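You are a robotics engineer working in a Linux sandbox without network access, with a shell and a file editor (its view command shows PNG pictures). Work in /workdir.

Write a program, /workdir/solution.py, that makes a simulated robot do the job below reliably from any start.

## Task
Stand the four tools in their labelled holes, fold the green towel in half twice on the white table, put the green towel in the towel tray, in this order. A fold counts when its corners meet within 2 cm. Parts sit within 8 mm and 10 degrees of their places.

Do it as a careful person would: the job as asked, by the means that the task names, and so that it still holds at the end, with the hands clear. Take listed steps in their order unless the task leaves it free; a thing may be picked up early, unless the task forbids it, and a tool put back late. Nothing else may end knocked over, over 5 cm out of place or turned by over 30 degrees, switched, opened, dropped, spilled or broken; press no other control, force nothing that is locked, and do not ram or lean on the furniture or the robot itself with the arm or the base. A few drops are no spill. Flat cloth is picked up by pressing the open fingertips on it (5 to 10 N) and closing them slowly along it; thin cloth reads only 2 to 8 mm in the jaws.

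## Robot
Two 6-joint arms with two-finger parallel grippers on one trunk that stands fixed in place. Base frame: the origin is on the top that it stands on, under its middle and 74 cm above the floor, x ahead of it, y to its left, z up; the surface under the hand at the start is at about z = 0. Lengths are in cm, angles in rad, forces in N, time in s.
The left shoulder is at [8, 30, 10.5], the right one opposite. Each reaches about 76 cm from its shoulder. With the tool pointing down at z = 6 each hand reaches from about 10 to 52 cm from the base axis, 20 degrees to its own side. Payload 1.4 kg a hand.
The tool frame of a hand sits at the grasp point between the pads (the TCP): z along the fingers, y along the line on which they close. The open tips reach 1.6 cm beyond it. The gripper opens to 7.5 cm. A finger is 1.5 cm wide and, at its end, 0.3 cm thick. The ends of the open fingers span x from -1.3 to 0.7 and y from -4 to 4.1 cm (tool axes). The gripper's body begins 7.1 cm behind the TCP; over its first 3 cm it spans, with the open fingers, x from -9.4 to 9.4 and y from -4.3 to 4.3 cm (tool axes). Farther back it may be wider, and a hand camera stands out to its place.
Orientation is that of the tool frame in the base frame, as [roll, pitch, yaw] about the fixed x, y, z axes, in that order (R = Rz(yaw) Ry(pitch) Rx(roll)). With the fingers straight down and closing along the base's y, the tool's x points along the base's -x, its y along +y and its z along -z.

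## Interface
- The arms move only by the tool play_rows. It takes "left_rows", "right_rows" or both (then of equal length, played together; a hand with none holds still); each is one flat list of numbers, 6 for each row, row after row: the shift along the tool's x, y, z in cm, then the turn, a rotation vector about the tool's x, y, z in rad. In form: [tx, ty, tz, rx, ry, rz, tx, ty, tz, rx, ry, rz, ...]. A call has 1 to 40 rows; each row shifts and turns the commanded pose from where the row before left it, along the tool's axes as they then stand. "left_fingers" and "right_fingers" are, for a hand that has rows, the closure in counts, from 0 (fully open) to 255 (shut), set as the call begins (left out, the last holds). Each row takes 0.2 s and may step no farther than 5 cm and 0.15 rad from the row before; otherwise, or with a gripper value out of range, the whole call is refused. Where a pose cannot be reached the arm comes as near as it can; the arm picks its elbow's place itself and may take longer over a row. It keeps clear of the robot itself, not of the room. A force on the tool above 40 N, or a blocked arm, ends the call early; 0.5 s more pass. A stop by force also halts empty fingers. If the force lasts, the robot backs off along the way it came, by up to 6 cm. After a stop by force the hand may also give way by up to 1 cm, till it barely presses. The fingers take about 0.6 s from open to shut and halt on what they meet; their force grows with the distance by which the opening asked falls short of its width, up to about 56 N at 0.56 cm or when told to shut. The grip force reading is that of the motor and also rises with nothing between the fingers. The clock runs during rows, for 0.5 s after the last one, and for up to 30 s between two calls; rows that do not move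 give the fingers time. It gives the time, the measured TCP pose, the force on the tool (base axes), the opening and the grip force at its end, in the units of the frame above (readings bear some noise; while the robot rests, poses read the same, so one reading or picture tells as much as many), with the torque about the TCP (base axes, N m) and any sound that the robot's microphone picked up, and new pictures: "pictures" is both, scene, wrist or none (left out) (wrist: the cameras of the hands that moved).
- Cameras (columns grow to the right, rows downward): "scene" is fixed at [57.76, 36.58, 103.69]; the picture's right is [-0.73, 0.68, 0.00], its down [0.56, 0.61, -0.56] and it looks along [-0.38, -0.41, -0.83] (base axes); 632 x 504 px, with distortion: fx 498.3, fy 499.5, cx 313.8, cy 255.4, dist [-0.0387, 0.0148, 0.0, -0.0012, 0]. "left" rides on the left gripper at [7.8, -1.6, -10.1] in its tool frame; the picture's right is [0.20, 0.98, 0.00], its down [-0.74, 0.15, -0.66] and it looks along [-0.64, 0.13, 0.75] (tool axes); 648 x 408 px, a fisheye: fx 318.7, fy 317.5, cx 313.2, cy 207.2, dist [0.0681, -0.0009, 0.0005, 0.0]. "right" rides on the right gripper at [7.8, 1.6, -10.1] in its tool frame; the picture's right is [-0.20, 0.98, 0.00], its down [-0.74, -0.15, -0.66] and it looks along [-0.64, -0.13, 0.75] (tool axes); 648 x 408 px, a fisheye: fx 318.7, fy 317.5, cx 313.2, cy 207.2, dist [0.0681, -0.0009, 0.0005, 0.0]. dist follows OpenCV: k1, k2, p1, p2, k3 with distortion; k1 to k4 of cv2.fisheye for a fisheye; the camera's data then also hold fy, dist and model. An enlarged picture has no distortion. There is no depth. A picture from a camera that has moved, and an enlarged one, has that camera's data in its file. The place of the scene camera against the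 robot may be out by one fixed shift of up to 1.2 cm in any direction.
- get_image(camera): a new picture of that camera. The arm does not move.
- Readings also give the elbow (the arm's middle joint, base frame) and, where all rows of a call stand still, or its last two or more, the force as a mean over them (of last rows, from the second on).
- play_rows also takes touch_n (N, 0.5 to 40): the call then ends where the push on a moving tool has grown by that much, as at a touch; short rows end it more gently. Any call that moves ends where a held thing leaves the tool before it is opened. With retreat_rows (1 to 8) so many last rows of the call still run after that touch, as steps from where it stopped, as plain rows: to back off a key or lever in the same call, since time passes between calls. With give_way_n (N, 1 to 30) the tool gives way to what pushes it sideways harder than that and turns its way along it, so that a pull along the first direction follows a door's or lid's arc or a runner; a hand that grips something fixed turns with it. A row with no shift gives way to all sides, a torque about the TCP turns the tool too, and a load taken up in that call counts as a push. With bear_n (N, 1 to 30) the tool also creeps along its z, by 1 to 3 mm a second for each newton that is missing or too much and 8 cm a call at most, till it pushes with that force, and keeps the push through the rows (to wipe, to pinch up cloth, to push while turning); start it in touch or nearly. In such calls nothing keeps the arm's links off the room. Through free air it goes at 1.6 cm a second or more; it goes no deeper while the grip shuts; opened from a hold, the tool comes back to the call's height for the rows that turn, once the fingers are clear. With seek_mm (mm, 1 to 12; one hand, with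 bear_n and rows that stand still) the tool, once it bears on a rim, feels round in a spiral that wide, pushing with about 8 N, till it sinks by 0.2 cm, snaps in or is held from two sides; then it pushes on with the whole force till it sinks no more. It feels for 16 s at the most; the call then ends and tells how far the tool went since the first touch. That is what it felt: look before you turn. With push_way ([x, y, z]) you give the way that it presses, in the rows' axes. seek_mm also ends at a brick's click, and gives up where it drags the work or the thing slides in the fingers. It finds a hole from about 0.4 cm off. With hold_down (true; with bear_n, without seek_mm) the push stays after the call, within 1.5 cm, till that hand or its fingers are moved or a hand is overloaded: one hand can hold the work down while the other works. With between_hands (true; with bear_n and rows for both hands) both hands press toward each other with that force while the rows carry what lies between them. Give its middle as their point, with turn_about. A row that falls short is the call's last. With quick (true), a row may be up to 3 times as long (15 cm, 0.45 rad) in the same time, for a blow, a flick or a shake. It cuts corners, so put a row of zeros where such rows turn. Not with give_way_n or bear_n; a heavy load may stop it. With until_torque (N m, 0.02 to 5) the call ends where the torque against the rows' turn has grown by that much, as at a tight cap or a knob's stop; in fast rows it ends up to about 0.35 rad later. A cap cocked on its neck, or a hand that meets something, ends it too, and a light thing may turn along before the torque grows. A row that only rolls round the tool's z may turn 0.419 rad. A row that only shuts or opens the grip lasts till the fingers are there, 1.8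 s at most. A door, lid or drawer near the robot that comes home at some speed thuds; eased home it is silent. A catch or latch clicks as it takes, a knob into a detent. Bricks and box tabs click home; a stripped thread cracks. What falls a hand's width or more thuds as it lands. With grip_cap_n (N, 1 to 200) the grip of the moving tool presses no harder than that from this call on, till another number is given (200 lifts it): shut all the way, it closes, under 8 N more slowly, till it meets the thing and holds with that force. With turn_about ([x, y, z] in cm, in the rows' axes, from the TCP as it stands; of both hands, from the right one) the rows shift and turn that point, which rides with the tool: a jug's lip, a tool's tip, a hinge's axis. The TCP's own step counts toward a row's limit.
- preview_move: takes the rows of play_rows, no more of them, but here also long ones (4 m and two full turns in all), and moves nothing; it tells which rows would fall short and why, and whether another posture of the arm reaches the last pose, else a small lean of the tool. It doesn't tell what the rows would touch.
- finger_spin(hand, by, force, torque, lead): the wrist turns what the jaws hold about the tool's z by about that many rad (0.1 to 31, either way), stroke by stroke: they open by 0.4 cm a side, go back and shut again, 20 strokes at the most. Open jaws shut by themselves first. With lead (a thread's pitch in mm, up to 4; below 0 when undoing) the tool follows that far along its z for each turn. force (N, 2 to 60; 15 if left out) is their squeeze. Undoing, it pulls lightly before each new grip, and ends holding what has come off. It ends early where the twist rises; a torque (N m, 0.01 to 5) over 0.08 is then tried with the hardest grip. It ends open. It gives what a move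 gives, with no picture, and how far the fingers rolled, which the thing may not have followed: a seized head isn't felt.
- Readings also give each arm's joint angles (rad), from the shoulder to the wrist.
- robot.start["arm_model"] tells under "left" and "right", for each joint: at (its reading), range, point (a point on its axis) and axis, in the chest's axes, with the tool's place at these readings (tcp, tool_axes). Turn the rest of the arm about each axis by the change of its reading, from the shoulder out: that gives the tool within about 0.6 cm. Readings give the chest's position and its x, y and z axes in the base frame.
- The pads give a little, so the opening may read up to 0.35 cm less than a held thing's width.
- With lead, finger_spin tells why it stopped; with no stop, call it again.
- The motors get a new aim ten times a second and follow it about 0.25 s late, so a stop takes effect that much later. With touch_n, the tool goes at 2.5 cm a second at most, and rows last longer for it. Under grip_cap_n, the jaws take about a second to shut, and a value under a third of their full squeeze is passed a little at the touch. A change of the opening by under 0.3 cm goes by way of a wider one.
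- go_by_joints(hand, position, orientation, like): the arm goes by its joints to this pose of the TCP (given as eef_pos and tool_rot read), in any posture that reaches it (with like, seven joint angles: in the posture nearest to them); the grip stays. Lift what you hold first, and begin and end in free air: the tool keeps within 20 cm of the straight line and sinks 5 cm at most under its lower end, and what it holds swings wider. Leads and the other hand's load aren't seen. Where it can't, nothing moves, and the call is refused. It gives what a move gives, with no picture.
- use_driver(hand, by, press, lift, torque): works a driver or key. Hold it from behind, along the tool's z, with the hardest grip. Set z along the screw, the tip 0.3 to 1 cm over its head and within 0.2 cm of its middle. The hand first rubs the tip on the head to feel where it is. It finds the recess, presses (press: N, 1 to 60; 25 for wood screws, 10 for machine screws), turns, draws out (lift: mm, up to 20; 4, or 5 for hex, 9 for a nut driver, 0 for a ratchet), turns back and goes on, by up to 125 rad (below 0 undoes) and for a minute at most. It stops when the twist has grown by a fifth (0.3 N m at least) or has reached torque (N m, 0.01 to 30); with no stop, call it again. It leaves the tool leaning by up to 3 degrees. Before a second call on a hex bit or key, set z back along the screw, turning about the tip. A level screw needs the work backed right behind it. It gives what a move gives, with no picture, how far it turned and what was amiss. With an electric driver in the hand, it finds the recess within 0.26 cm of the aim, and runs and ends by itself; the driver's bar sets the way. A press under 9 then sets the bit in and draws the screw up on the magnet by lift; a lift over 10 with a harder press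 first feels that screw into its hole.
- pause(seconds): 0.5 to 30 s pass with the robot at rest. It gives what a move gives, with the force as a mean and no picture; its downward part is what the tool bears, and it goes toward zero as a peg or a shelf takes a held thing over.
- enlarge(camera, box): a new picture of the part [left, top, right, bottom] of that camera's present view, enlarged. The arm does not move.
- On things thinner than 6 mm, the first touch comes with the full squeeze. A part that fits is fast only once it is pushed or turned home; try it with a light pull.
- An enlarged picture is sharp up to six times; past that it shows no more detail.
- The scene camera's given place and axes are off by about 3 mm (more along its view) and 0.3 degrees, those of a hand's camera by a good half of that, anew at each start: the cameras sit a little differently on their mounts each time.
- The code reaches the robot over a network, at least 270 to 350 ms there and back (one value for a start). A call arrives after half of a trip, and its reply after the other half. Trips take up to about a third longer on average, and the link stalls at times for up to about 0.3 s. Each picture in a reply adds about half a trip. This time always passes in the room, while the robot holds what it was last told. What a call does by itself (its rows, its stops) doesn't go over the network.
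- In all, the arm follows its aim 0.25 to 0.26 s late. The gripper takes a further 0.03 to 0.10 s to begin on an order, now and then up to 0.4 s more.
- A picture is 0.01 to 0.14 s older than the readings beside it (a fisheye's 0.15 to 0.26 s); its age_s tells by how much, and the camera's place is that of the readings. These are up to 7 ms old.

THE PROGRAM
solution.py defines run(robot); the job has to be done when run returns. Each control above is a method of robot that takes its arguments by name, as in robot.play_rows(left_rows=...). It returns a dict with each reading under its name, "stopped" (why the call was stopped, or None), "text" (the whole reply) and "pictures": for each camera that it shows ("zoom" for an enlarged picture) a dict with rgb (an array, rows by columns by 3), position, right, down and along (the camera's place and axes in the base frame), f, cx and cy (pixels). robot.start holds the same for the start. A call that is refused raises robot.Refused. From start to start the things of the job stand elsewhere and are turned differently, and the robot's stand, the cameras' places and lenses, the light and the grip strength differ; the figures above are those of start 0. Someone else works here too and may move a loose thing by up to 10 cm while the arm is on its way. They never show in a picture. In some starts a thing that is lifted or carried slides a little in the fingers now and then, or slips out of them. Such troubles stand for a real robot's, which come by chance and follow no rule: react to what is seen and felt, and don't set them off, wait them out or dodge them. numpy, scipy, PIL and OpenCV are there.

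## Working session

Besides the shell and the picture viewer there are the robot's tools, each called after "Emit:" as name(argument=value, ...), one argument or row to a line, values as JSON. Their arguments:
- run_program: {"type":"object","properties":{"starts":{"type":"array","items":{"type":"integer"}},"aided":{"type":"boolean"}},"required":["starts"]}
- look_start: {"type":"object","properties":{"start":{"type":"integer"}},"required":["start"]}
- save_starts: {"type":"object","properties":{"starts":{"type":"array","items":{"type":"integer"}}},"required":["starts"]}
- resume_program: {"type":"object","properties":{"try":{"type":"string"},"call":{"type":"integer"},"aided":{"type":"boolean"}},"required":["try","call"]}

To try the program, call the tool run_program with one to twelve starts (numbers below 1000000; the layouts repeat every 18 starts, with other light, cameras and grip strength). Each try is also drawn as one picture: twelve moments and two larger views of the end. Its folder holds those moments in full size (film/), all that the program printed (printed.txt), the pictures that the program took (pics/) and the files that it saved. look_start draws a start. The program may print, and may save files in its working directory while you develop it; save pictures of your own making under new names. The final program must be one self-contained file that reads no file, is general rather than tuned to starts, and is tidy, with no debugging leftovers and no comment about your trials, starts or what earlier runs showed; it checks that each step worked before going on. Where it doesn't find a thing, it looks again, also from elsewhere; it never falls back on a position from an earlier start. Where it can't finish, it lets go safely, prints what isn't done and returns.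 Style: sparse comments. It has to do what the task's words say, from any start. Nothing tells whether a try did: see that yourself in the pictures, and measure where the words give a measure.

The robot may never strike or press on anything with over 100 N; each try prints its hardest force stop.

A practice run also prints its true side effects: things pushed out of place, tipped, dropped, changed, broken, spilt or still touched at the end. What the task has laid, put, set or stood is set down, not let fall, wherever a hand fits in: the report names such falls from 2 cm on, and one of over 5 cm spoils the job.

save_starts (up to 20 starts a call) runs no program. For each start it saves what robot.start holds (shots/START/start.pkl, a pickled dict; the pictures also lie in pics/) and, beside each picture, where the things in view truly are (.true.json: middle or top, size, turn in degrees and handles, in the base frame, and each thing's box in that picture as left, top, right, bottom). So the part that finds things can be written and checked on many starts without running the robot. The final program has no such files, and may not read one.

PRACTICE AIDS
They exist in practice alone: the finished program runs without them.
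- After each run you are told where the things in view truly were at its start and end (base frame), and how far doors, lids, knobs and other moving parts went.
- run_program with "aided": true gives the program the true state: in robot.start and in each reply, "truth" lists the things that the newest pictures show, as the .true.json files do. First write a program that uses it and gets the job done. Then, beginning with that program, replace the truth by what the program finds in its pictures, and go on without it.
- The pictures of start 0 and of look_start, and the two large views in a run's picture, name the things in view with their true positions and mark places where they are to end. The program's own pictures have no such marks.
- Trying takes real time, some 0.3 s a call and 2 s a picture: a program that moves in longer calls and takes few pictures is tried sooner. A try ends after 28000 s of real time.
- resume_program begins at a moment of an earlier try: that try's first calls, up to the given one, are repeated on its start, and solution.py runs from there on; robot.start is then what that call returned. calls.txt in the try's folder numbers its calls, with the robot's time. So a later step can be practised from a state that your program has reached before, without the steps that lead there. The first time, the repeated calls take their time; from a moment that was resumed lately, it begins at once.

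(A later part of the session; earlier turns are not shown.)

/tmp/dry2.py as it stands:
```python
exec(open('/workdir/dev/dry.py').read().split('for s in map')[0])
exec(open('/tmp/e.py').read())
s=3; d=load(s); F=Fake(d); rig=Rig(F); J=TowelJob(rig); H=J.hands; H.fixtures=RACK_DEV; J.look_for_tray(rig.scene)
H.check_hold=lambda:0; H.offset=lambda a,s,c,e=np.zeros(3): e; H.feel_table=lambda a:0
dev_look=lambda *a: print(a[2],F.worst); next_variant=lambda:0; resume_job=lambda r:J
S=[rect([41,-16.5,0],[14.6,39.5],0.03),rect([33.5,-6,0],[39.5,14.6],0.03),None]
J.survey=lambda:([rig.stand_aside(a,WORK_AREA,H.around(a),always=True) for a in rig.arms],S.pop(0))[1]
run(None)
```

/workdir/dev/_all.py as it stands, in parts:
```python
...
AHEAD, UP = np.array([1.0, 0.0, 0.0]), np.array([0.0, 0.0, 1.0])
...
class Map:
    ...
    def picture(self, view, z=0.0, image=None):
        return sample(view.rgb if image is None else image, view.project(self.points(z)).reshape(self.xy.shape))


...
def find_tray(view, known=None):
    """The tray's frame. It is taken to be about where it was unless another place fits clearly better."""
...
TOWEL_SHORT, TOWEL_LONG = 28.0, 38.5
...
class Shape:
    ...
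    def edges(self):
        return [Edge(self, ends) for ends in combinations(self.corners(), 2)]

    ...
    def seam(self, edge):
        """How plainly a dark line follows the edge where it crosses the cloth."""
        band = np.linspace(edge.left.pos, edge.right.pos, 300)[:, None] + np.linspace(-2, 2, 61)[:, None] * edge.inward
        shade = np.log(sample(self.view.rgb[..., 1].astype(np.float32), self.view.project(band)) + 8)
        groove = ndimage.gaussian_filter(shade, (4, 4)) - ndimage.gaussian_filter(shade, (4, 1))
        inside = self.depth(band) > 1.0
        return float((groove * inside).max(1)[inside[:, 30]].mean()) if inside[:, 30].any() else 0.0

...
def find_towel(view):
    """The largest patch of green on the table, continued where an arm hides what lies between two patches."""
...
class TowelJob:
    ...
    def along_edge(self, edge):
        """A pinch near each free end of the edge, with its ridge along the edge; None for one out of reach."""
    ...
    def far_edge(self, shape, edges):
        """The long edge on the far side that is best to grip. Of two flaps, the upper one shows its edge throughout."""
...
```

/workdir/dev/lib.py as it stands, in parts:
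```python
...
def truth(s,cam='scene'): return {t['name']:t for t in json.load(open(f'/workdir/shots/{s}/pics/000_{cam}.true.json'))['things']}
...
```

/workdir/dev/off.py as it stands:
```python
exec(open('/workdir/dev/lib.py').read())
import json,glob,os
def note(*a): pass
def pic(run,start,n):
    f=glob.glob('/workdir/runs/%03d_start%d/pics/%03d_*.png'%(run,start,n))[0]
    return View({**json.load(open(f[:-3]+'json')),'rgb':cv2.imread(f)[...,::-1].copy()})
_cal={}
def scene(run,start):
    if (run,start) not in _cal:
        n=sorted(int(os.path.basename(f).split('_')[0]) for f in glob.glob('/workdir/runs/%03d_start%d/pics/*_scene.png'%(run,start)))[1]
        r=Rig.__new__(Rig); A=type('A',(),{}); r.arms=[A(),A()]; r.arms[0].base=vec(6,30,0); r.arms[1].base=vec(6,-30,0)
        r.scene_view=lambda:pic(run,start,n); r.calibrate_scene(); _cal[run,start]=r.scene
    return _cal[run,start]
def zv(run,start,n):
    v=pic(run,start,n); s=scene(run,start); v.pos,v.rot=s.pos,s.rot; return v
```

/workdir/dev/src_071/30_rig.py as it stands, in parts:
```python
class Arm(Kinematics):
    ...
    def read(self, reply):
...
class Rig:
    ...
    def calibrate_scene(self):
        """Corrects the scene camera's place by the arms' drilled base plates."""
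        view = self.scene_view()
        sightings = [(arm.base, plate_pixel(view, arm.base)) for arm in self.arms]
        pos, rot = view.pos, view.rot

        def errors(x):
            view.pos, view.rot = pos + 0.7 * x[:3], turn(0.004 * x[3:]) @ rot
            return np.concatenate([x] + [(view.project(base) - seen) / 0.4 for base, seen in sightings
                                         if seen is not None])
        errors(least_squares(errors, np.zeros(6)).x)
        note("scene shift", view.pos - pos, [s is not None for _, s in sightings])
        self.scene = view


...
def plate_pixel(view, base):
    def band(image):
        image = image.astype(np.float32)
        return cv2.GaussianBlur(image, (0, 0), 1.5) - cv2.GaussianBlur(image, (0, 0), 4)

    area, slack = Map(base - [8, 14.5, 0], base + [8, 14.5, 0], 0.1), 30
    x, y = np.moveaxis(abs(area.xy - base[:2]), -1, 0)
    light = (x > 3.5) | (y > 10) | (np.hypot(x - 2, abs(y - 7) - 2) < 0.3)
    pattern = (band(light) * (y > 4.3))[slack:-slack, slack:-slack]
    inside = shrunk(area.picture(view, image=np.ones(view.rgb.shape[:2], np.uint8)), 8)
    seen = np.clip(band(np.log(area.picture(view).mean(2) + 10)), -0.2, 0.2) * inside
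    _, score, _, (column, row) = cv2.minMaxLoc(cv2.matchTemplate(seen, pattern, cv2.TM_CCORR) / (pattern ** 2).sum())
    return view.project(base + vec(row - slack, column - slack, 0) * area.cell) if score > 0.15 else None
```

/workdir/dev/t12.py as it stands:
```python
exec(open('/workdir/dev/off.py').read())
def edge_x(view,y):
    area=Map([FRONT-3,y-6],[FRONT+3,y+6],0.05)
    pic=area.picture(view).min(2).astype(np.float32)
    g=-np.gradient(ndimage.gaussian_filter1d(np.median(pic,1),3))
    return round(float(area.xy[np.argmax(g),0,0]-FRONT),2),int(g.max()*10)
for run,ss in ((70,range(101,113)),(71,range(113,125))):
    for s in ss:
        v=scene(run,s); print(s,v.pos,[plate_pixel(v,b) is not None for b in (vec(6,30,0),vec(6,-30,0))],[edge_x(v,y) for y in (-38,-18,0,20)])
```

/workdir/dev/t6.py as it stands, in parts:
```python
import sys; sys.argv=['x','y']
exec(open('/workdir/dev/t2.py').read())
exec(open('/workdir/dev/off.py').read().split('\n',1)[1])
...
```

View /workdir/v/m.png

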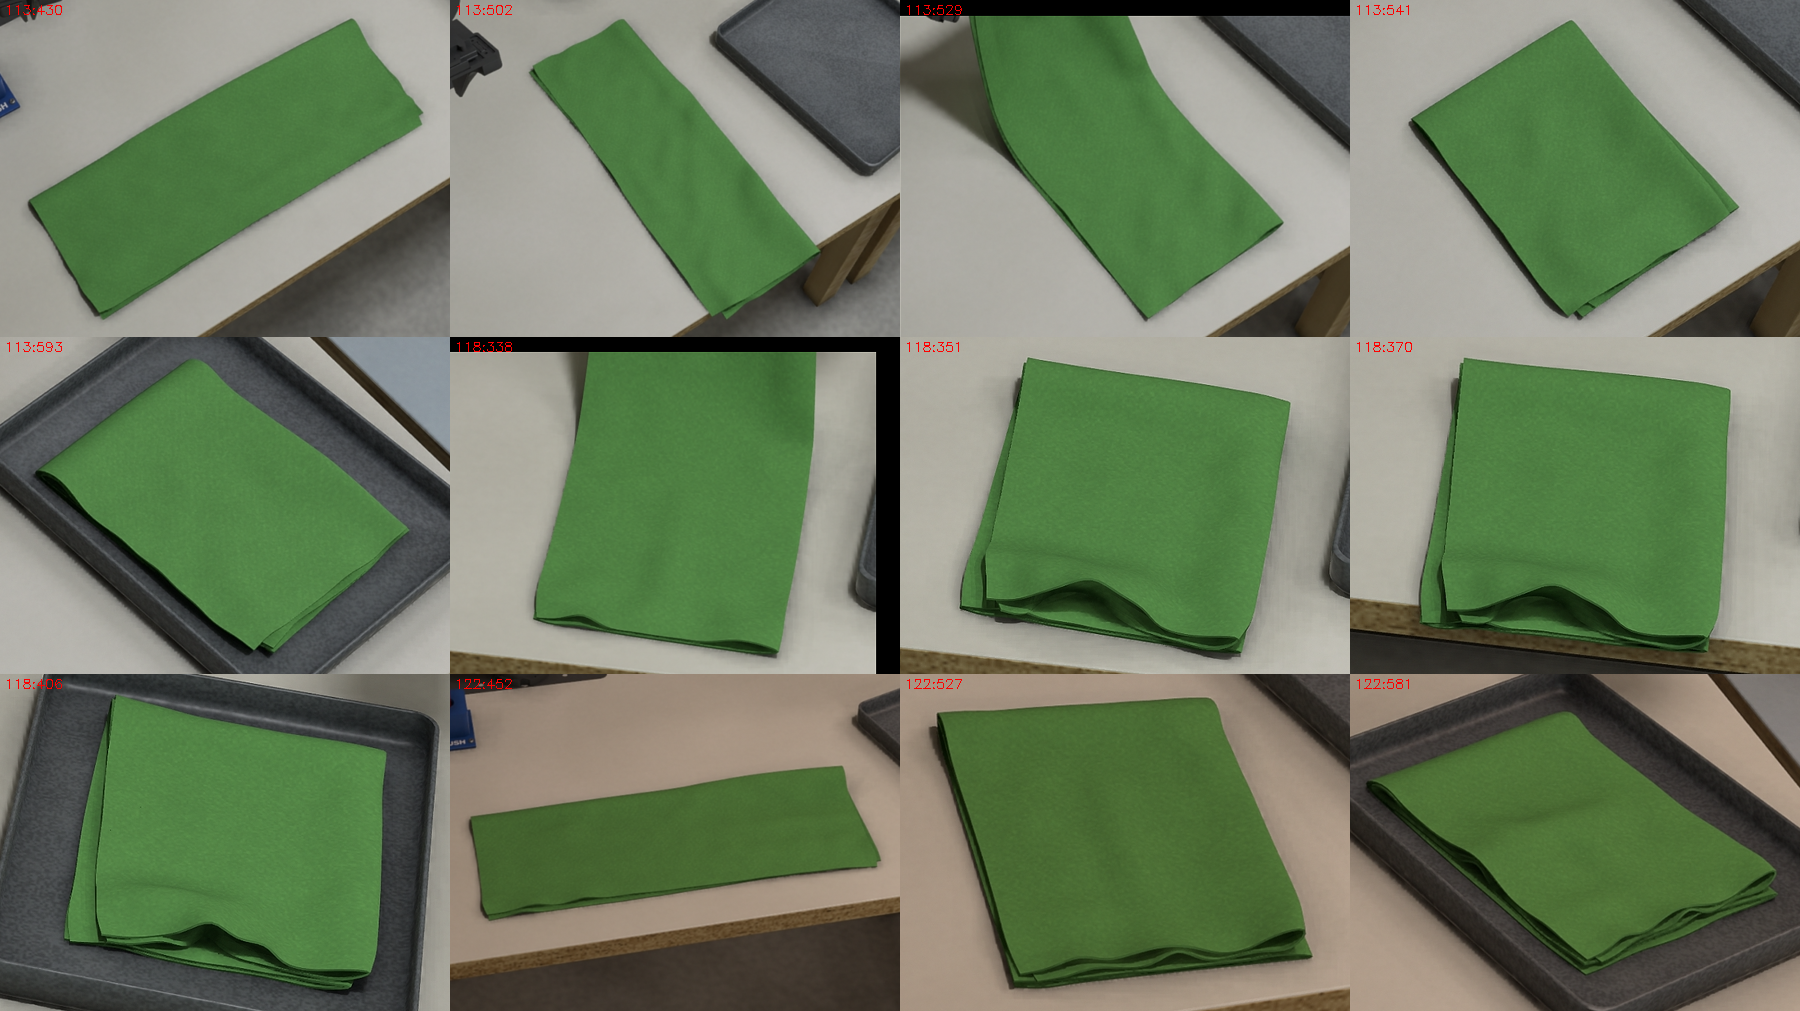

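```bash
cd /workdir && cat > dev/t13.py <<'E'
import glob,re,numpy as np
np.set_printoptions(precision=1,suppress=True,linewidth=220)
num=lambda s:[float(x) for x in re.findall(r'-?\d+\.?\d*',s)]
for f in sorted(glob.glob('runs/06[89]_*/notes.txt')):
    L=[l.split('] ',1)[1] for l in open(f).read().split('\n') if '] ' in l]; st=''; D={}
    for l in L:
        k=l.split()[0]
        if k=='==': st=l.split()[1]
        if st=='fold_twice' and k in('around','clamped','low','opened','patting','patted'):
            D[k]=np.array(num(l)).reshape(-1,3)
            if k=='patted':
                c=D['clamped'][2:]; top=np.argsort(-c[:,0])[:2]; bot=[i for i in range(4) if i not in top]
                print(f[5:16],'span',*['%.1f'%(D[q][0,1]-D[q][1,1]) for q in ('clamped','low','patting')],'patz',D['patting'][:2,2]-D['low'][:2,2],*[(D[q][2:][top].mean(0)-D[q][2:][bot].mean(0)) for q in ('low','opened','patting','patted')], 'clampshift',(D['clamped'][2:][top]-D['around'][2:][top]).mean(0))
E
python3 dev/t13.py
cat > dev/t14.py <<'E'
exec(open('/workdir/dev/t12.py').read().split('for run,ss')[0])
src=open('src/30_rig.py').read()
for h in (0,0.5):
    exec(src.replace('(arm.base, plate_pixel(view, arm.base))','(arm.base+%f*UP, plate_pixel(view, arm.base+%f*UP))'%(h,h)).replace('area.picture(view, image','area.picture(view, base[2], image').replace('area.picture(view)','area.picture(view, base[2])')); _cal.clear(); R=[]
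    for run,ss in ((70,range(101,113)),(71,range(113,125))):
        for s in ss:
            v=scene(run,s); t=find_tray(v); R.append([edge_x(v,-30)[0],edge_x(v,-6)[0],*(t.pos[:2]-truth(s%18)['tray']['top'][:2] if t else (np.nan,np.nan))])
    R=np.array(R); print(h,np.nanmean(R,0),np.nanstd(R,0)); print(R.T)
E
python3 dev/t14.py
```

```text
068_start72 span 7.7 7.7 8.8 patz [ 0.  -0.3] [0.  2.  2.1] [0.1 0.6 0.9] [0.  0.5 0.5] [0.1 0.5 0.3] clampshift [0.4 1.  1.4]
068_start76 span 7.9 8.1 9.8 patz [-0.2 -0.3] [-0.3  1.6  2.5] [-0.1  0.4  0.7] [0.  0.4 0.2] [0.  0.4 0.4] clampshift [0.3 1.4 1.4]
068_start79 span 7.9 7.7 9.2 patz [-0.2 -0.7] [0.6 1.8 2.3] [0.9 1.2 0.5] [0.9 1.1 0. ] [0.9 1.2 0.2] clampshift [1.  1.3 1.4]
068_start80 span 8.3 8.6 9.9 patz [-0.1 -0.1] [0.1 1.2 2.4] [0.1 0.4 1. ] [0.  0.4 0.2] [0.1 0.3 0.3] clampshift [0.3 1.1 1.4]
068_start82 span 9.7 8.9 10.3 patz [-0.7 -0.6] [-6.2  2.5  1.7] [-5.3  2.1  0.8] [-5.5  2.2  0.4] [-5.2  2.   0.8] clampshift [0.6 1.1 0.8]
069_start10 span 9.6 9.6 11.2 patz [-0.6 -0.7] [0.3 0.7 2.3] [ 0.2 -0.   0.8] [ 0.2 -0.   0.2] [ 0.3 -0.   0.7] clampshift [0.9 1.4 1.2]
069_start84 span 9.2 9.1 10.6 patz [-0.5 -0.1] [0.  0.9 1.8] [0.3 0.2 0.4] [0.3 0.2 0.2] [0.4 0.3 0.4] clampshift [0.2 1.3 1.4]
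069_start86 span 8.7 8.5 10.1 patz [-0.2 -0.3] [-0.5  0.8  2.6] [-0.2 -0.2  0.4] [-0.2 -0.2  0.3] [-0.2 -0.2  0.3] clampshift [0.2 1.3 1.6]
069_start87 span 7.9 8.1 9.5 patz [-0.4 -0.2] [0.3 1.5 2.5] [0.3 0.4 0.7] [0.2 0.4 0.1] [0.3 0.4 0.4] clampshift [0.7 1.5 1.6]
069_start88 span 8.0 8.3 9.8 patz [ 0.  -0.8] [-0.1  1.   2.2] [0.2 0.6 1.2] [0.3 0.7 0.3] [0.3 0.6 0.8] clampshift [0.5 1.2 0.5]
069_start89 span 8.5 8.4 9.4 patz [-0.1  0.1] [0.7 0.3 2.6] [ 0.5 -0.6  1.5] [ 0.2 -0.4  0.2] [ 0.2 -0.5  0.4] clampshift [0.5 1.2 2. ]
069_start91 span 8.7 8.5 10.0 patz [ 0.  -0.2] [0. 1. 2.] [-0.4 -0.2  0.4] [-0.4 -0.3  0.2] [-0.4 -0.4  0.4] clampshift [0.7 1.1 1.4]
069_start92 span 8.5 8.5 10.0 patz [-0.1 -0.9] [0.  0.4 2.7] [-0.1 -0.7  0.2] [-0.1 -0.7  0.1] [-0.1 -0.7  0.2] clampshift [0.5 1.1 1.2]
069_start93 span 7.4 7.5 8.9 patz [-0.3 -0.5] [-0.1  1.6  2.3] [0.3 0.8 0.4] [0.4 0.9 0.2] [0.3 0.9 0.4] clampshift [0.5 1.8 1.4]
069_start99 span 8.3 8.1 9.6 patz [-0.4 -0.4] [-0.3  0.7  2.2] [0.  0.  0.4] [0.  0.  0.3] [0.  0.  0.4] clampshift [0.2 0.8 1.1]
0 [ 0.58  0.55  0.02 -0.2 ] [0.14 0.13 0.09 0.19]
[[ 0.65  0.5   0.6   0.6   0.6   0.45  0.55  0.5   0.5   0.75  0.4   0.7   0.45  0.45  0.55  0.65  1.    0.8   0.6   0.45  0.55  0.7   0.45  0.4 ]
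 [ 0.6   0.45  0.5   0.55  0.5   0.45  0.55  0.5   0.5   0.75  0.4   0.65  0.45  0.45  0.55  0.6   0.95  0.75  0.65  0.5   0.5   0.7   0.45  0.3 ]
 [-0.1  -0.   -0.    0.1  -0.1  -0.1  -0.   -0.    0.1  -0.   -0.1   0.1   0.1  -0.    0.1  -0.    0.3  -0.   -0.    0.1   0.1   0.1  -0.   -0.1 ]
 [-0.2   0.    0.1  -0.2  -0.4  -0.4   0.1  -0.4  -0.5  -0.4   0.1  -0.5  -0.4  -0.1  -0.2   0.   -0.2   0.   -0.3  -0.2   0.   -0.2  -0.4   0.  ]]
0.5 [ 0.42  0.39 -0.22 -0.13] [0.5  0.5  0.62 0.27]
[[ 0.3   0.3   0.45  0.4   0.25  0.1   0.45  0.25  0.2   0.4   0.35  0.3   0.3   0.35  0.4   0.25  2.8   0.3   0.3   0.35  0.3   0.3   0.35  0.25]
 [ 0.25  0.3   0.35  0.4   0.2   0.1   0.45  0.25  0.2   0.4   0.35  0.3   0.3   0.3   0.35  0.25  2.75  0.25  0.3   0.35  0.3   0.25  0.35  0.15]
 [-0.5  -0.3  -0.3  -0.2  -0.5  -0.5  -0.3  -0.3  -0.3  -0.5  -0.2  -0.4  -0.2  -0.2  -0.3  -0.5   2.7  -0.6  -0.4  -0.2  -0.2  -0.5  -0.2  -0.3 ]
 [-0.1  -0.1  -0.1   0.2  -0.1  -0.3   0.   -0.2  -0.1  -0.2  -0.3  -0.2  -0.1  -0.1  -0.1   0.   -1.3   0.    0.   -0.1  -0.1   0.2  -0.1   0.  ]]
```

```bash
cd /workdir && a=""; for s in 114 115 116 119 120 121 124; do a="$a 71_$s z-3"; done; for s in 101 102 104 105 106 108 110 111 112; do a="$a 70_$s z-2"; done; python3 dev/pm.py 4 450 $a; cat > dev/t15.py <<'E'
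import glob,re,numpy as np
np.set_printoptions(precision=1,suppress=True,linewidth=220)
num=lambda s:[float(x) for x in re.findall(r'-?\d+\.?\d*',s)]
R=[]
for f in sorted(glob.glob('runs/06[89]_*/notes.txt')):
    L=[l.split('] ',1)[1] for l in open(f).read().split('\n') if '] ' in l]; st=''; D={}
    for l in L:
        k=l.split()[0]
        if k=='==': st=l.split()[1]
        if k in('around','clamped','low','opened','patting','patted','drawn'):
            D[st,k]=np.array(num(l)).reshape(-1,3)[-4:]
    if ('put_away','patted') not in D: continue
    flap=set(np.argsort(-D['fold_once','drawn'][:,2])[:2]); top=set(np.argsort(-D['fold_twice','drawn'][:,2])[:2]); A={0,1,2,3}
    hf,hb,ff,fb=[list(s)[0] for s in (flap&top,top-flap,flap-top,A-top-flap)]
    S=[('fold_once','patted'),('fold_twice','around'),('fold_twice','patted'),('put_away','around'),('put_away','patted')]
    r=[[(D[q][hf]-D[q][hb])[:2] for q in S],[(D[q][ff]-D[q][fb])[:2] for q in S],[(D[q][[hf,hb]].mean(0)-D[q][[ff,fb]].mean(0))[:2]*(i>1) for i,q in enumerate(S)]]; R.append(r)
    print(f[5:16],'held',*r[0],'free',*r[1],'half',*r[2][2:])
np.set_printoptions(precision=2); R=np.array(R); print(R.mean(0).reshape(3,-1)); print(R.std(0).reshape(3,-1))
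E
python3 dev/t15.py
```

```text
068_start76 held [-0.1 -0.1] [0.1 0. ] [ 0.2 -0.1] [ 0.2 -0.1] [ 0.4 -0.2] free [-0.3  0.1] [0.1 0.4] [-0.4 -0.4] [-0.4 -0.4] [-0.5 -0.4] half [0.  0.4] [0.  0.4] [ 0.2 -0.1]
068_start79 held [ 0.5 -0.6] [-0.6 -0.6] [-0.1 -0.5] [-0.1 -0.5] [ 0.1 -0.3] free [-0.4  0. ] [-0.1  0.6] [-0.3 -0.2] [-0.3 -0.2] [ 0.  -0.5] half [0.9 1.2] [1.  1.1] [0.2 1.2]
068_start80 held [-0.7 -0.2] [-0.3  0.6] [-0.4  0. ] [-0.4  0. ] [-0.4 -0.4] free [-0.6 -0.1] [0.  0.6] [0.1 0.1] [0.1 0. ] [0.1 0.1] half [0.1 0.3] [0.1 0.3] [ 0.2 -0.2]
068_start82 held [-0.1 -0.4] [-0.5  0.1] [-6.9  6. ] [-8.3  4.9] [-9.8  5.1] free [-0.4 -0.1] [0.  0.6] [2.9 6.6] [1.3 7. ] [-0.6  6.3] half [-5.2  2. ] [-5.   1.2] [-2.8  2. ]
069_start10 held [ 0.  -0.4] [-0.1  0. ] [-0.4 -0.1] [-0.2 -0.2] [-0.5 -0.3] free [-0.2  0.2] [0.2 0.4] [-0.2  0.4] [-0.2  0.4] [0.  0.3] half [ 0.3 -0. ] [ 0.3 -0.1] [-0.1 -0.3]
069_start84 held [-0.1 -0.4] [-0.4  0.2] [-0.2  0. ] [-0.3  0. ] [-0.6 -0.2] free [0.  0.1] [0.2 0.1] [-0.3  0.1] [-0.3  0.1] [-0.3 -0.1] half [0.4 0.3] [0.4 0.3] [ 0.1 -0. ]
069_start86 held [-0.1  0. ] [-0.1  0.1] [0.1 0. ] [0.1 0. ] [ 0.1 -0.2] free [-0.2  0.1] [0.1 0.2] [-0.2 -0.4] [-0.3 -0.3] [ 0.  -0.4] half [-0.2 -0.2] [-0.2 -0.2] [-0.1 -0.7]
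069_start87 held [ 0.1 -1.3] [-0.9 -0.2] [-0.1 -0.8] [-0.1 -0.5] [-0.3 -0.7] free [0.1 0.4] [0.2 0.1] [-0.2 -0.2] [-0.2 -0.2] [-0.3 -0.3] half [0.3 0.4] [0.6 1.2] [0.3 0.6]
069_start88 held [ 0.7 -0.7] [-0.7 -0.8] [-0.2 -1. ] [-0.1 -0.9] [-0.6 -1.1] free [-0.8 -0.1] [-0.2  0.8] [-0.2 -0.1] [-0.2 -0.1] [-0.1  0. ] half [0.3 0.6] [0.3 0.9] [-0.2  0.1]
069_start89 held [-0.3 -0.8] [-0.4  0.2] [-0.5 -0.5] [-0.3 -0.3] [-0.5 -0.4] free [ 0.5 -0.4] [-0.4 -0.4] [ 0.2 -0.2] [ 0.  -0.2] [0.  0.1] half [ 0.2 -0.5] [ 0.4 -0.8] [-0.1 -1.2]
069_start91 held [-0.5  0.4] [0.4 0.2] [0.3 0. ] [0.3 0.1] [0. 0.] free [0.  0.1] [0.2 0.1] [-0.4 -0.9] [-0.3 -0.5] [-0.4 -0.4] half [-0.4 -0.4] [-0.5 -0.5] [-0.5 -0.5]
069_start92 held [ 0.3 -0.5] [-0.5 -0.2] [ 0.2 -0.5] [ 0.2 -0.2] [-0.1 -0.6] free [-0.1  0.3] [0.3 0.1] [-0.6 -0.7] [-0.6 -0.6] [-4.5  8. ] half [-0.1 -0.7] [ 0.  -0.6] [ 2.  -5.1]
069_start93 held [0.4 0.1] [ 0.  -0.4] [ 0.2 -0.4] [ 0.2 -0.4] [-0.1 -0.4] free [-0.2  0.2] [0.3 0.2] [-0.3  0. ] [-0.3  0. ] [ 0.  -0.1] half [0.3 0.9] [0.2 0.9] [-0.   0.8]
069_start99 held [ 0.8 -0.1] [-0.3 -0.9] [-0.3 -0.5] [-0.1 -0.4] [-0.1 -0.1] free [-0.3 -0.2] [-0.1  0.3] [ 0.  -0.3] [ 0.  -0.4] [ 0.3 -0.4] half [0. 0.] [ 0.3 -0.1] [-0.3 -0.1]
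[[ 0.06 -0.36 -0.31 -0.12 -0.58  0.11 -0.64  0.11 -0.89  0.01]
 [-0.21  0.04  0.06  0.29  0.01  0.27 -0.12  0.33 -0.45  0.87]
 [ 0.    0.    0.    0.   -0.21  0.3  -0.14  0.27 -0.1  -0.26]]
[[0.42 0.41 0.33 0.41 1.77 1.66 2.14 1.35 2.49 1.44]
 [0.3  0.2  0.2  0.29 0.83 1.78 0.43 1.87 1.15 2.59]
 [0.   0.   0.   0.   1.42 0.68 1.39 0.68 0.94 1.55]]
```

View /workdir/v/m.png

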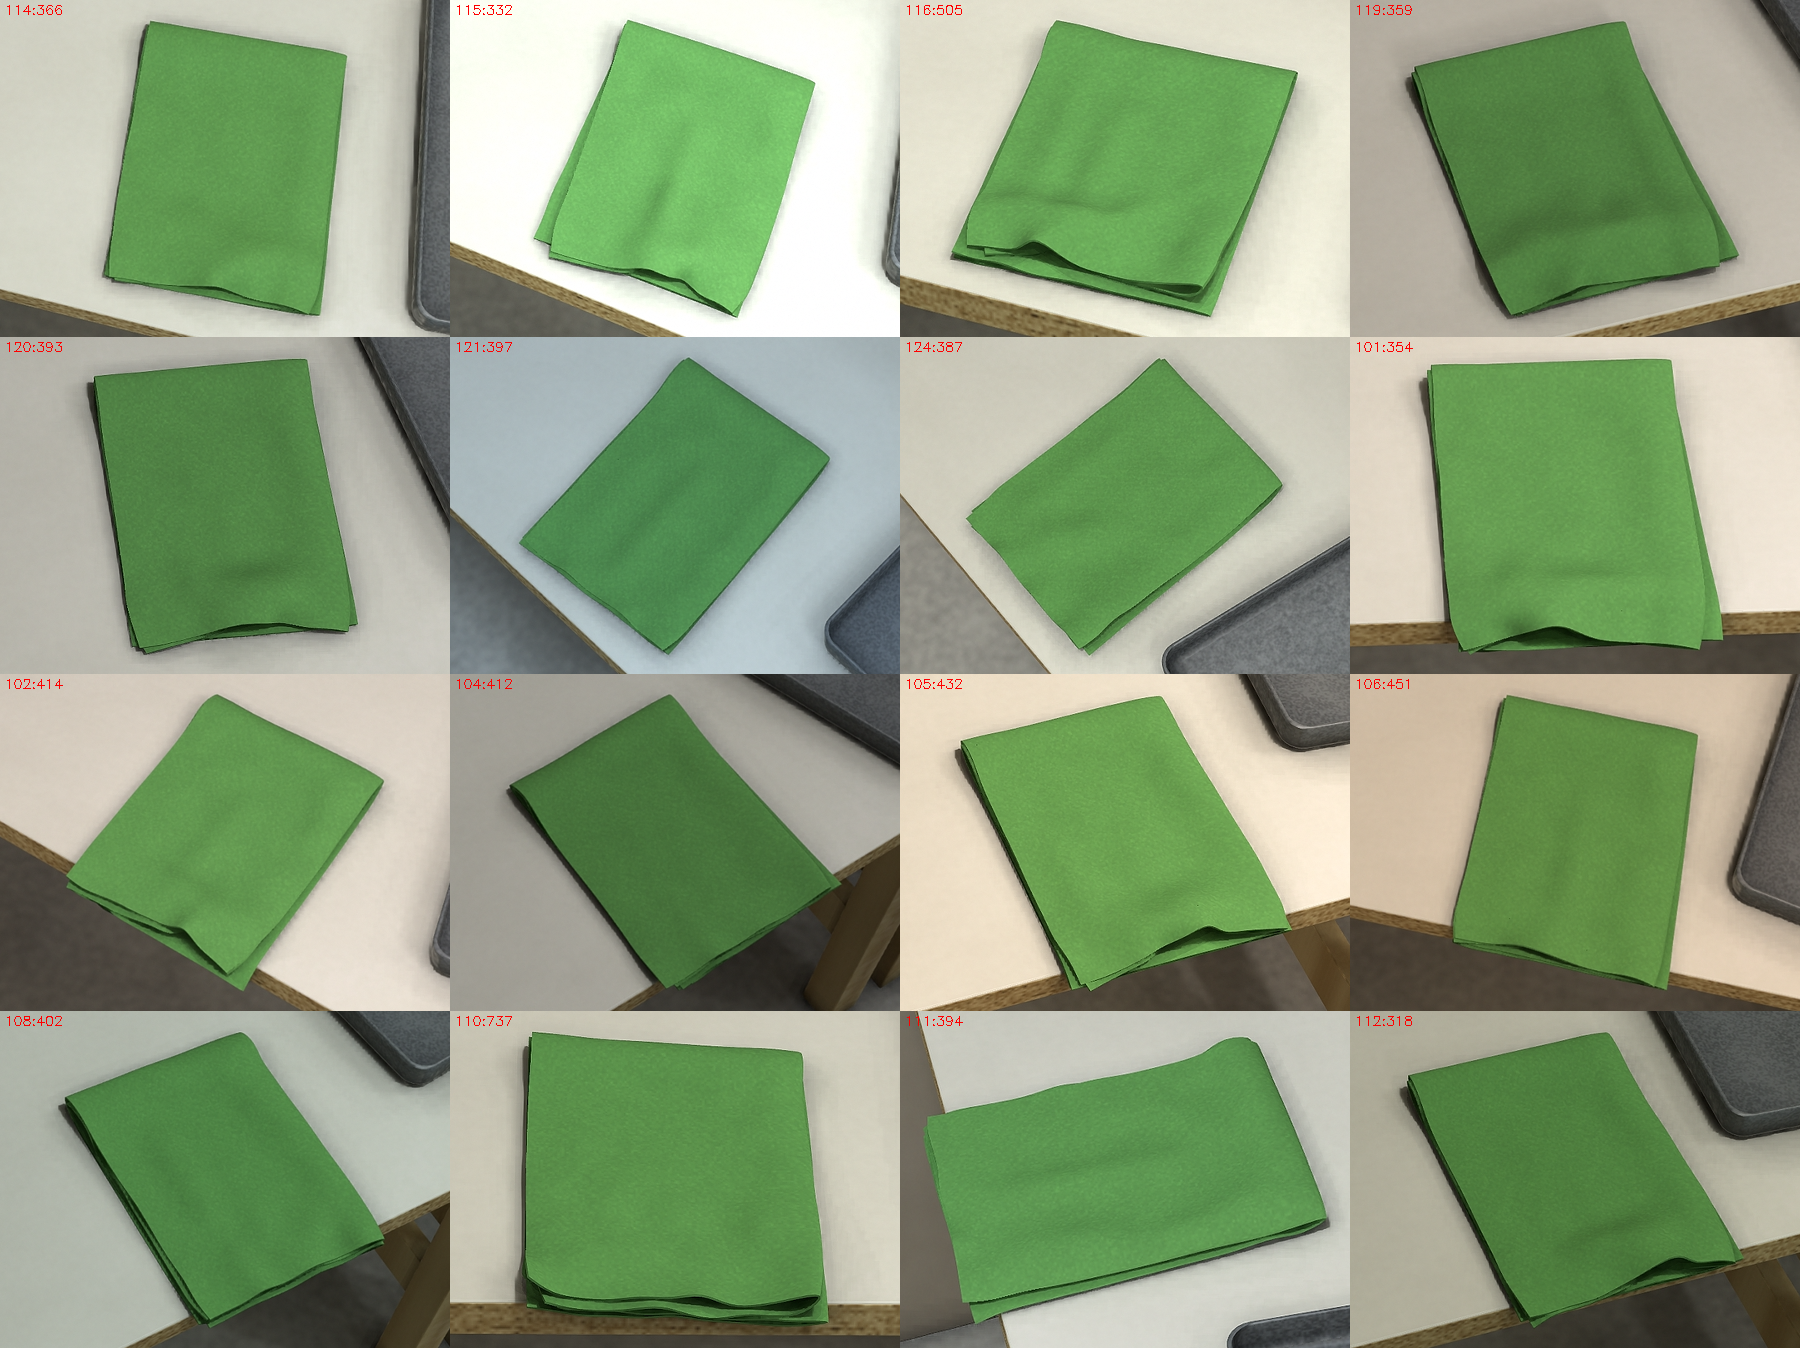

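```bash
cd /workdir && cat > dev/t16.py <<'E'
import sys; sys.argv=['x','y']
exec(open('/workdir/dev/t2.py').read())
exec(open('/workdir/dev/off.py').read().split('\n',1)[1])
for s,ns in ((117,(144,760,791,824,831,864,871,906,913,953,960,999,1041,1085,1149,1358,1396)),(116,(177,183,211,246)),(122,(309,315,362)),(113,(201,244,309))):
  for n in ns:
    sh=find_towel(zv(71,s,n)); E=[e for e in sh.edges() if abs(e.length-TOWEL_LONG)<4.5 and e.inward[0]<-0.3]
    print(s,n,bool(J.far_edge(sh,sh.edges())),[(e.left.pos[:2].round().tolist(),e.right.pos[:2].round().tolist(),'L%.1f in%.2f'%(e.length,e.inward[0]),'ang %.2f %.2f'%(e.left.angle,e.right.angle),'sq',len(e.square),'fol',int(e.follows_cloth),'fc',int(e.has_free_corner),'free',int(e.free.all()),'seam %.3f'%sh.seam(e),[int(bool(p)) for p in J.along_edge(e).values()]) for e in E])
E
python3 dev/t16.py | tr -d "'," | sed 's/\.0\b//g'
```

```text
117 144 True [([41 -9] [25 -43] L37 in-0.91 ang 1.58 1.84 sq 1 fol 1 fc 1 free 0 seam 0.235 [1 1]) ([17 2] [48 -23] L39.7 in-0.63 ang 1.57 1.66 sq 1 fol 1 fc 1 free 0 seam 0.015 [1 1])]
117 760 True [([14 -1] [45 -24] L38.4 in-0.59 ang 1.89 2.17 sq 0 fol 1 fc 0 free 0 seam 0.009 [1 1]) ([39 -8] [29 -44] L38.2 in-0.96 ang 1.72 0.58 sq 1 fol 1 fc 1 free 0 seam 0.262 [1 1]) ([17 2] [45 -24] L37.8 in-0.68 ang 1.89 2.17 sq 1 fol 1 fc 1 free 0 seam 0.007 [1 1])]
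117 791 False [([43 2] [28 -38] L42.9 in-0.93 ang 1.62 1.88 sq 0 fol 1 fc 0 free 0 seam 0.036 [1 1]) ([43 2] [44 -37] L38.5 in-1.00 ang 1.62 2.18 sq 1 fol 1 fc 1 free 0 seam 0.006 [1 1])]
117 824 True [([42 -9] [27 -43] L36.3 in-0.92 ang 1.71 1.17 sq 1 fol 1 fc 1 free 0 seam 0.022 [1 1]) ([13 -1] [45 -22] L38.1 in-0.55 ang 1.00 2.23 sq 0 fol 1 fc 0 free 0 seam 0.100 [1 1])]
117 831 False [([15 -0] [45 -22] L37.6 in-0.59 ang 0.86 2.22 sq 0 fol 1 fc 0 free 0 seam 0.091 [1 1]) ([42 -9] [28 -45] L38.5 in-0.93 ang 1.68 1.07 sq 1 fol 1 fc 1 free 0 seam 0.013 [1 1])]
117 864 True [([42 -10] [28 -43] L35.3 in-0.91 ang 1.67 1.35 sq 1 fol 1 fc 1 free 0 seam 0.034 [1 1]) ([15 -0] [45 -24] L38.1 in-0.61 ang 1.05 2.18 sq 0 fol 1 fc 0 free 0 seam 0.010 [1 1])]
117 871 False [([15 1] [45 -24] L39.4 in-0.64 ang 0.88 2.22 sq 0 fol 1 fc 0 free 0 seam 0.076 [1 1]) ([42 -10] [29 -45] L36.5 in-0.93 ang 1.67 1.28 sq 1 fol 1 fc 1 free 0 seam 0.014 [1 1])]
117 906 False [([42 -11] [26 -43] L35.9 in-0.89 ang 1.71 1.95 sq 1 fol 1 fc 1 free 0 seam 0.014 [1 1]) ([15 1] [43 -22] L35.9 in-0.63 ang 1.15 2.38 sq 0 fol 1 fc 0 free 0 seam 0.101 [1 1])]
117 913 False [([42 -11] [28 -46] L37.6 in-0.92 ang 1.68 1.39 sq 1 fol 1 fc 1 free 0 seam 0.007 [1 1]) ([16 1] [43 -22] L36 in-0.64 ang 1.18 2.37 sq 0 fol 1 fc 0 free 0 seam 0.109 [1 1])]
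117 953 True [([14 -1] [42 -24] L36.3 in-0.62 ang 1.95 2.12 sq 0 fol 1 fc 0 free 0 seam 0.095 [1 1]) ([42 -11] [26 -43] L35.8 in-0.88 ang 1.67 1.56 sq 1 fol 1 fc 1 free 0 seam 0.027 [1 1]) ([16 2] [42 -24] L37.1 in-0.70 ang 0.79 2.12 sq 0 fol 1 fc 0 free 0 seam 0.088 [1 1])]
117 960 False [([42 -11] [28 -46] L37.6 in-0.92 ang 1.68 0.87 sq 1 fol 1 fc 1 free 0 seam 0.008 [1 1]) ([15 0] [42 -24] L36.6 in-0.66 ang 1.84 2.12 sq 0 fol 1 fc 0 free 0 seam 0.098 [1 1])]
117 999 False [([40 -13] [24 -43] L34.1 in-0.88 ang 1.77 2.36 sq 1 fol 1 fc 1 free 0 seam 0.010 [1 1]) ([40 -13] [27 -46] L35.9 in-0.94 ang 1.77 1.53 sq 1 fol 1 fc 1 free 0 seam 0.014 [1 1]) ([13 -1] [43 -21] L36.4 in-0.57 ang 1.17 2.39 sq 0 fol 1 fc 0 free 0 seam 0.117 [1 1])]
117 1041 False [([44 -12] [28 -46] L37.7 in-0.90 ang 1.64 0.91 sq 1 fol 1 fc 1 free 0 seam 0.008 [0 1]) ([16 0] [44 -25] L37.7 in-0.68 ang 1.44 2.16 sq 0 fol 1 fc 0 free 0 seam 0.095 [1 1])]
117 1085 False [([41 -11] [28 -46] L37.2 in-0.93 ang 1.74 1.02 sq 1 fol 1 fc 1 free 0 seam 0.009 [1 1]) ([14 0] [44 -21] L36.9 in-0.59 ang 1.13 2.35 sq 0 fol 1 fc 0 free 0 seam 0.125 [1 1])]
117 1149 True [([40 -9] [28 -45] L38 in-0.96 ang 1.69 0.79 sq 1 fol 1 fc 1 free 0 seam 0.008 [1 1]) ([15 2] [41 -22] L35.4 in-0.68 ang 1.34 2.09 sq 1 fol 1 fc 1 free 0 seam 0.052 [1 1])]
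117 1358 False [([44 0] [25 -37] L41.6 in-0.89 ang 1.56 1.97 sq 0 fol 1 fc 0 free 0 seam 0.025 [1 1]) ([44 0] [38 -38] L38.8 in-0.99 ang 1.56 1.98 sq 1 fol 1 fc 1 free 0 seam 0.006 [1 1])]
117 1396 True [([44 -9] [29 -44] L38.2 in-0.91 ang 1.62 1.34 sq 1 fol 1 fc 1 free 0 seam 0.008 [1 1]) ([17 1] [47 -21] L37.3 in-0.60 ang 1.33 1.82 sq 1 fol 1 fc 1 free 0 seam 0.140 [1 1])]
116 177 True [([36 -4] [26 -43] L39.9 in-0.97 ang 1.68 1.26 sq 1 fol 1 fc 1 free 0 seam 0.010 [1 1]) ([16 0] [42 -24] L35.9 in-0.69 ang 1.62 1.76 sq 2 fol 1 fc 1 free 0 seam 0.134 [1 1])]
116 183 True [([36 -4] [26 -43] L39.6 in-0.97 ang 1.67 1.56 sq 1 fol 1 fc 1 free 0 seam 0.018 [1 1]) ([36 -4] [31 -40] L36.2 in-0.99 ang 1.67 1.81 sq 1 fol 1 fc 1 free 0 seam 0.007 [1 1]) ([15 2] [42 -24] L38.1 in-0.71 ang 1.70 1.72 sq 2 fol 1 fc 1 free 0 seam 0.148 [1 1]) ([12 -1] [42 -24] L38.5 in-0.61 ang 2.02 1.72 sq 1 fol 1 fc 1 free 0 seam 0.067 [1 1])]
116 211 True [([36 -4] [26 -42] L39.5 in-0.97 ang 1.68 1.58 sq 1 fol 1 fc 1 free 0 seam 0.015 [1 1]) ([36 -4] [31 -40] L36.2 in-0.99 ang 1.68 1.96 sq 1 fol 1 fc 1 free 0 seam 0.007 [1 1]) ([15 2] [43 -25] L38.8 in-0.70 ang 1.83 1.79 sq 2 fol 1 fc 1 free 0 seam 0.143 [1 1]) ([11 0] [43 -25] L39.8 in-0.62 ang 1.66 1.79 sq 1 fol 1 fc 1 free 0 seam 0.045 [1 1])]
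116 246 True [([35 1] [44 -36] L37.9 in-0.97 ang 1.75 1.66 sq 2 fol 1 fc 1 free 0 seam 0.008 [1 1])]
122 309 True [([12 0] [47 -23] L41.5 in-0.55 ang 1.26 1.65 sq 1 fol 1 fc 1 free 0 seam 0.021 [1 1])]
122 315 False [([14 0] [47 -23] L40.3 in-0.57 ang 1.55 1.61 sq 1 fol 1 fc 1 free 0 seam 0.016 [1 1])]
122 362 True [([39 -7] [30 -43] L36.4 in-0.97 ang 1.63 2.28 sq 1 fol 1 fc 1 free 0 seam 0.150 [1 1]) ([13 -1] [45 -25] L40.8 in-0.60 ang 1.69 1.63 sq 1 fol 1 fc 1 free 0 seam 0.010 [1 1])]
113 201 True [([43 -10] [30 -45] L36.7 in-0.94 ang 1.69 1.74 sq 1 fol 1 fc 1 free 0 seam 0.025 [1 1]) ([16 -1] [38 -31] L37.1 in-0.80 ang 1.14 2.34 sq 0 fol 1 fc 0 free 0 seam 0.014 [1 1])]
113 244 True [([42 -3] [24 -38] L39.2 in-0.89 ang 1.57 1.95 sq 0 fol 1 fc 0 free 0 seam 0.031 [1 1]) ([42 -3] [34 -40] L38 in-0.98 ang 1.57 1.94 sq 2 fol 1 fc 1 free 1 seam 0.007 [1 1])]
113 309 True [([35 -7] [29 -42] L35.5 in-0.98 ang 1.72 1.14 sq 1 fol 1 fc 1 free 0 seam 0.083 [1 1]) ([16 -0] [44 -25] L37.4 in-0.66 ang 0.91 1.81 sq 1 fol 1 fc 1 free 0 seam 0.007 [1 1])]
```

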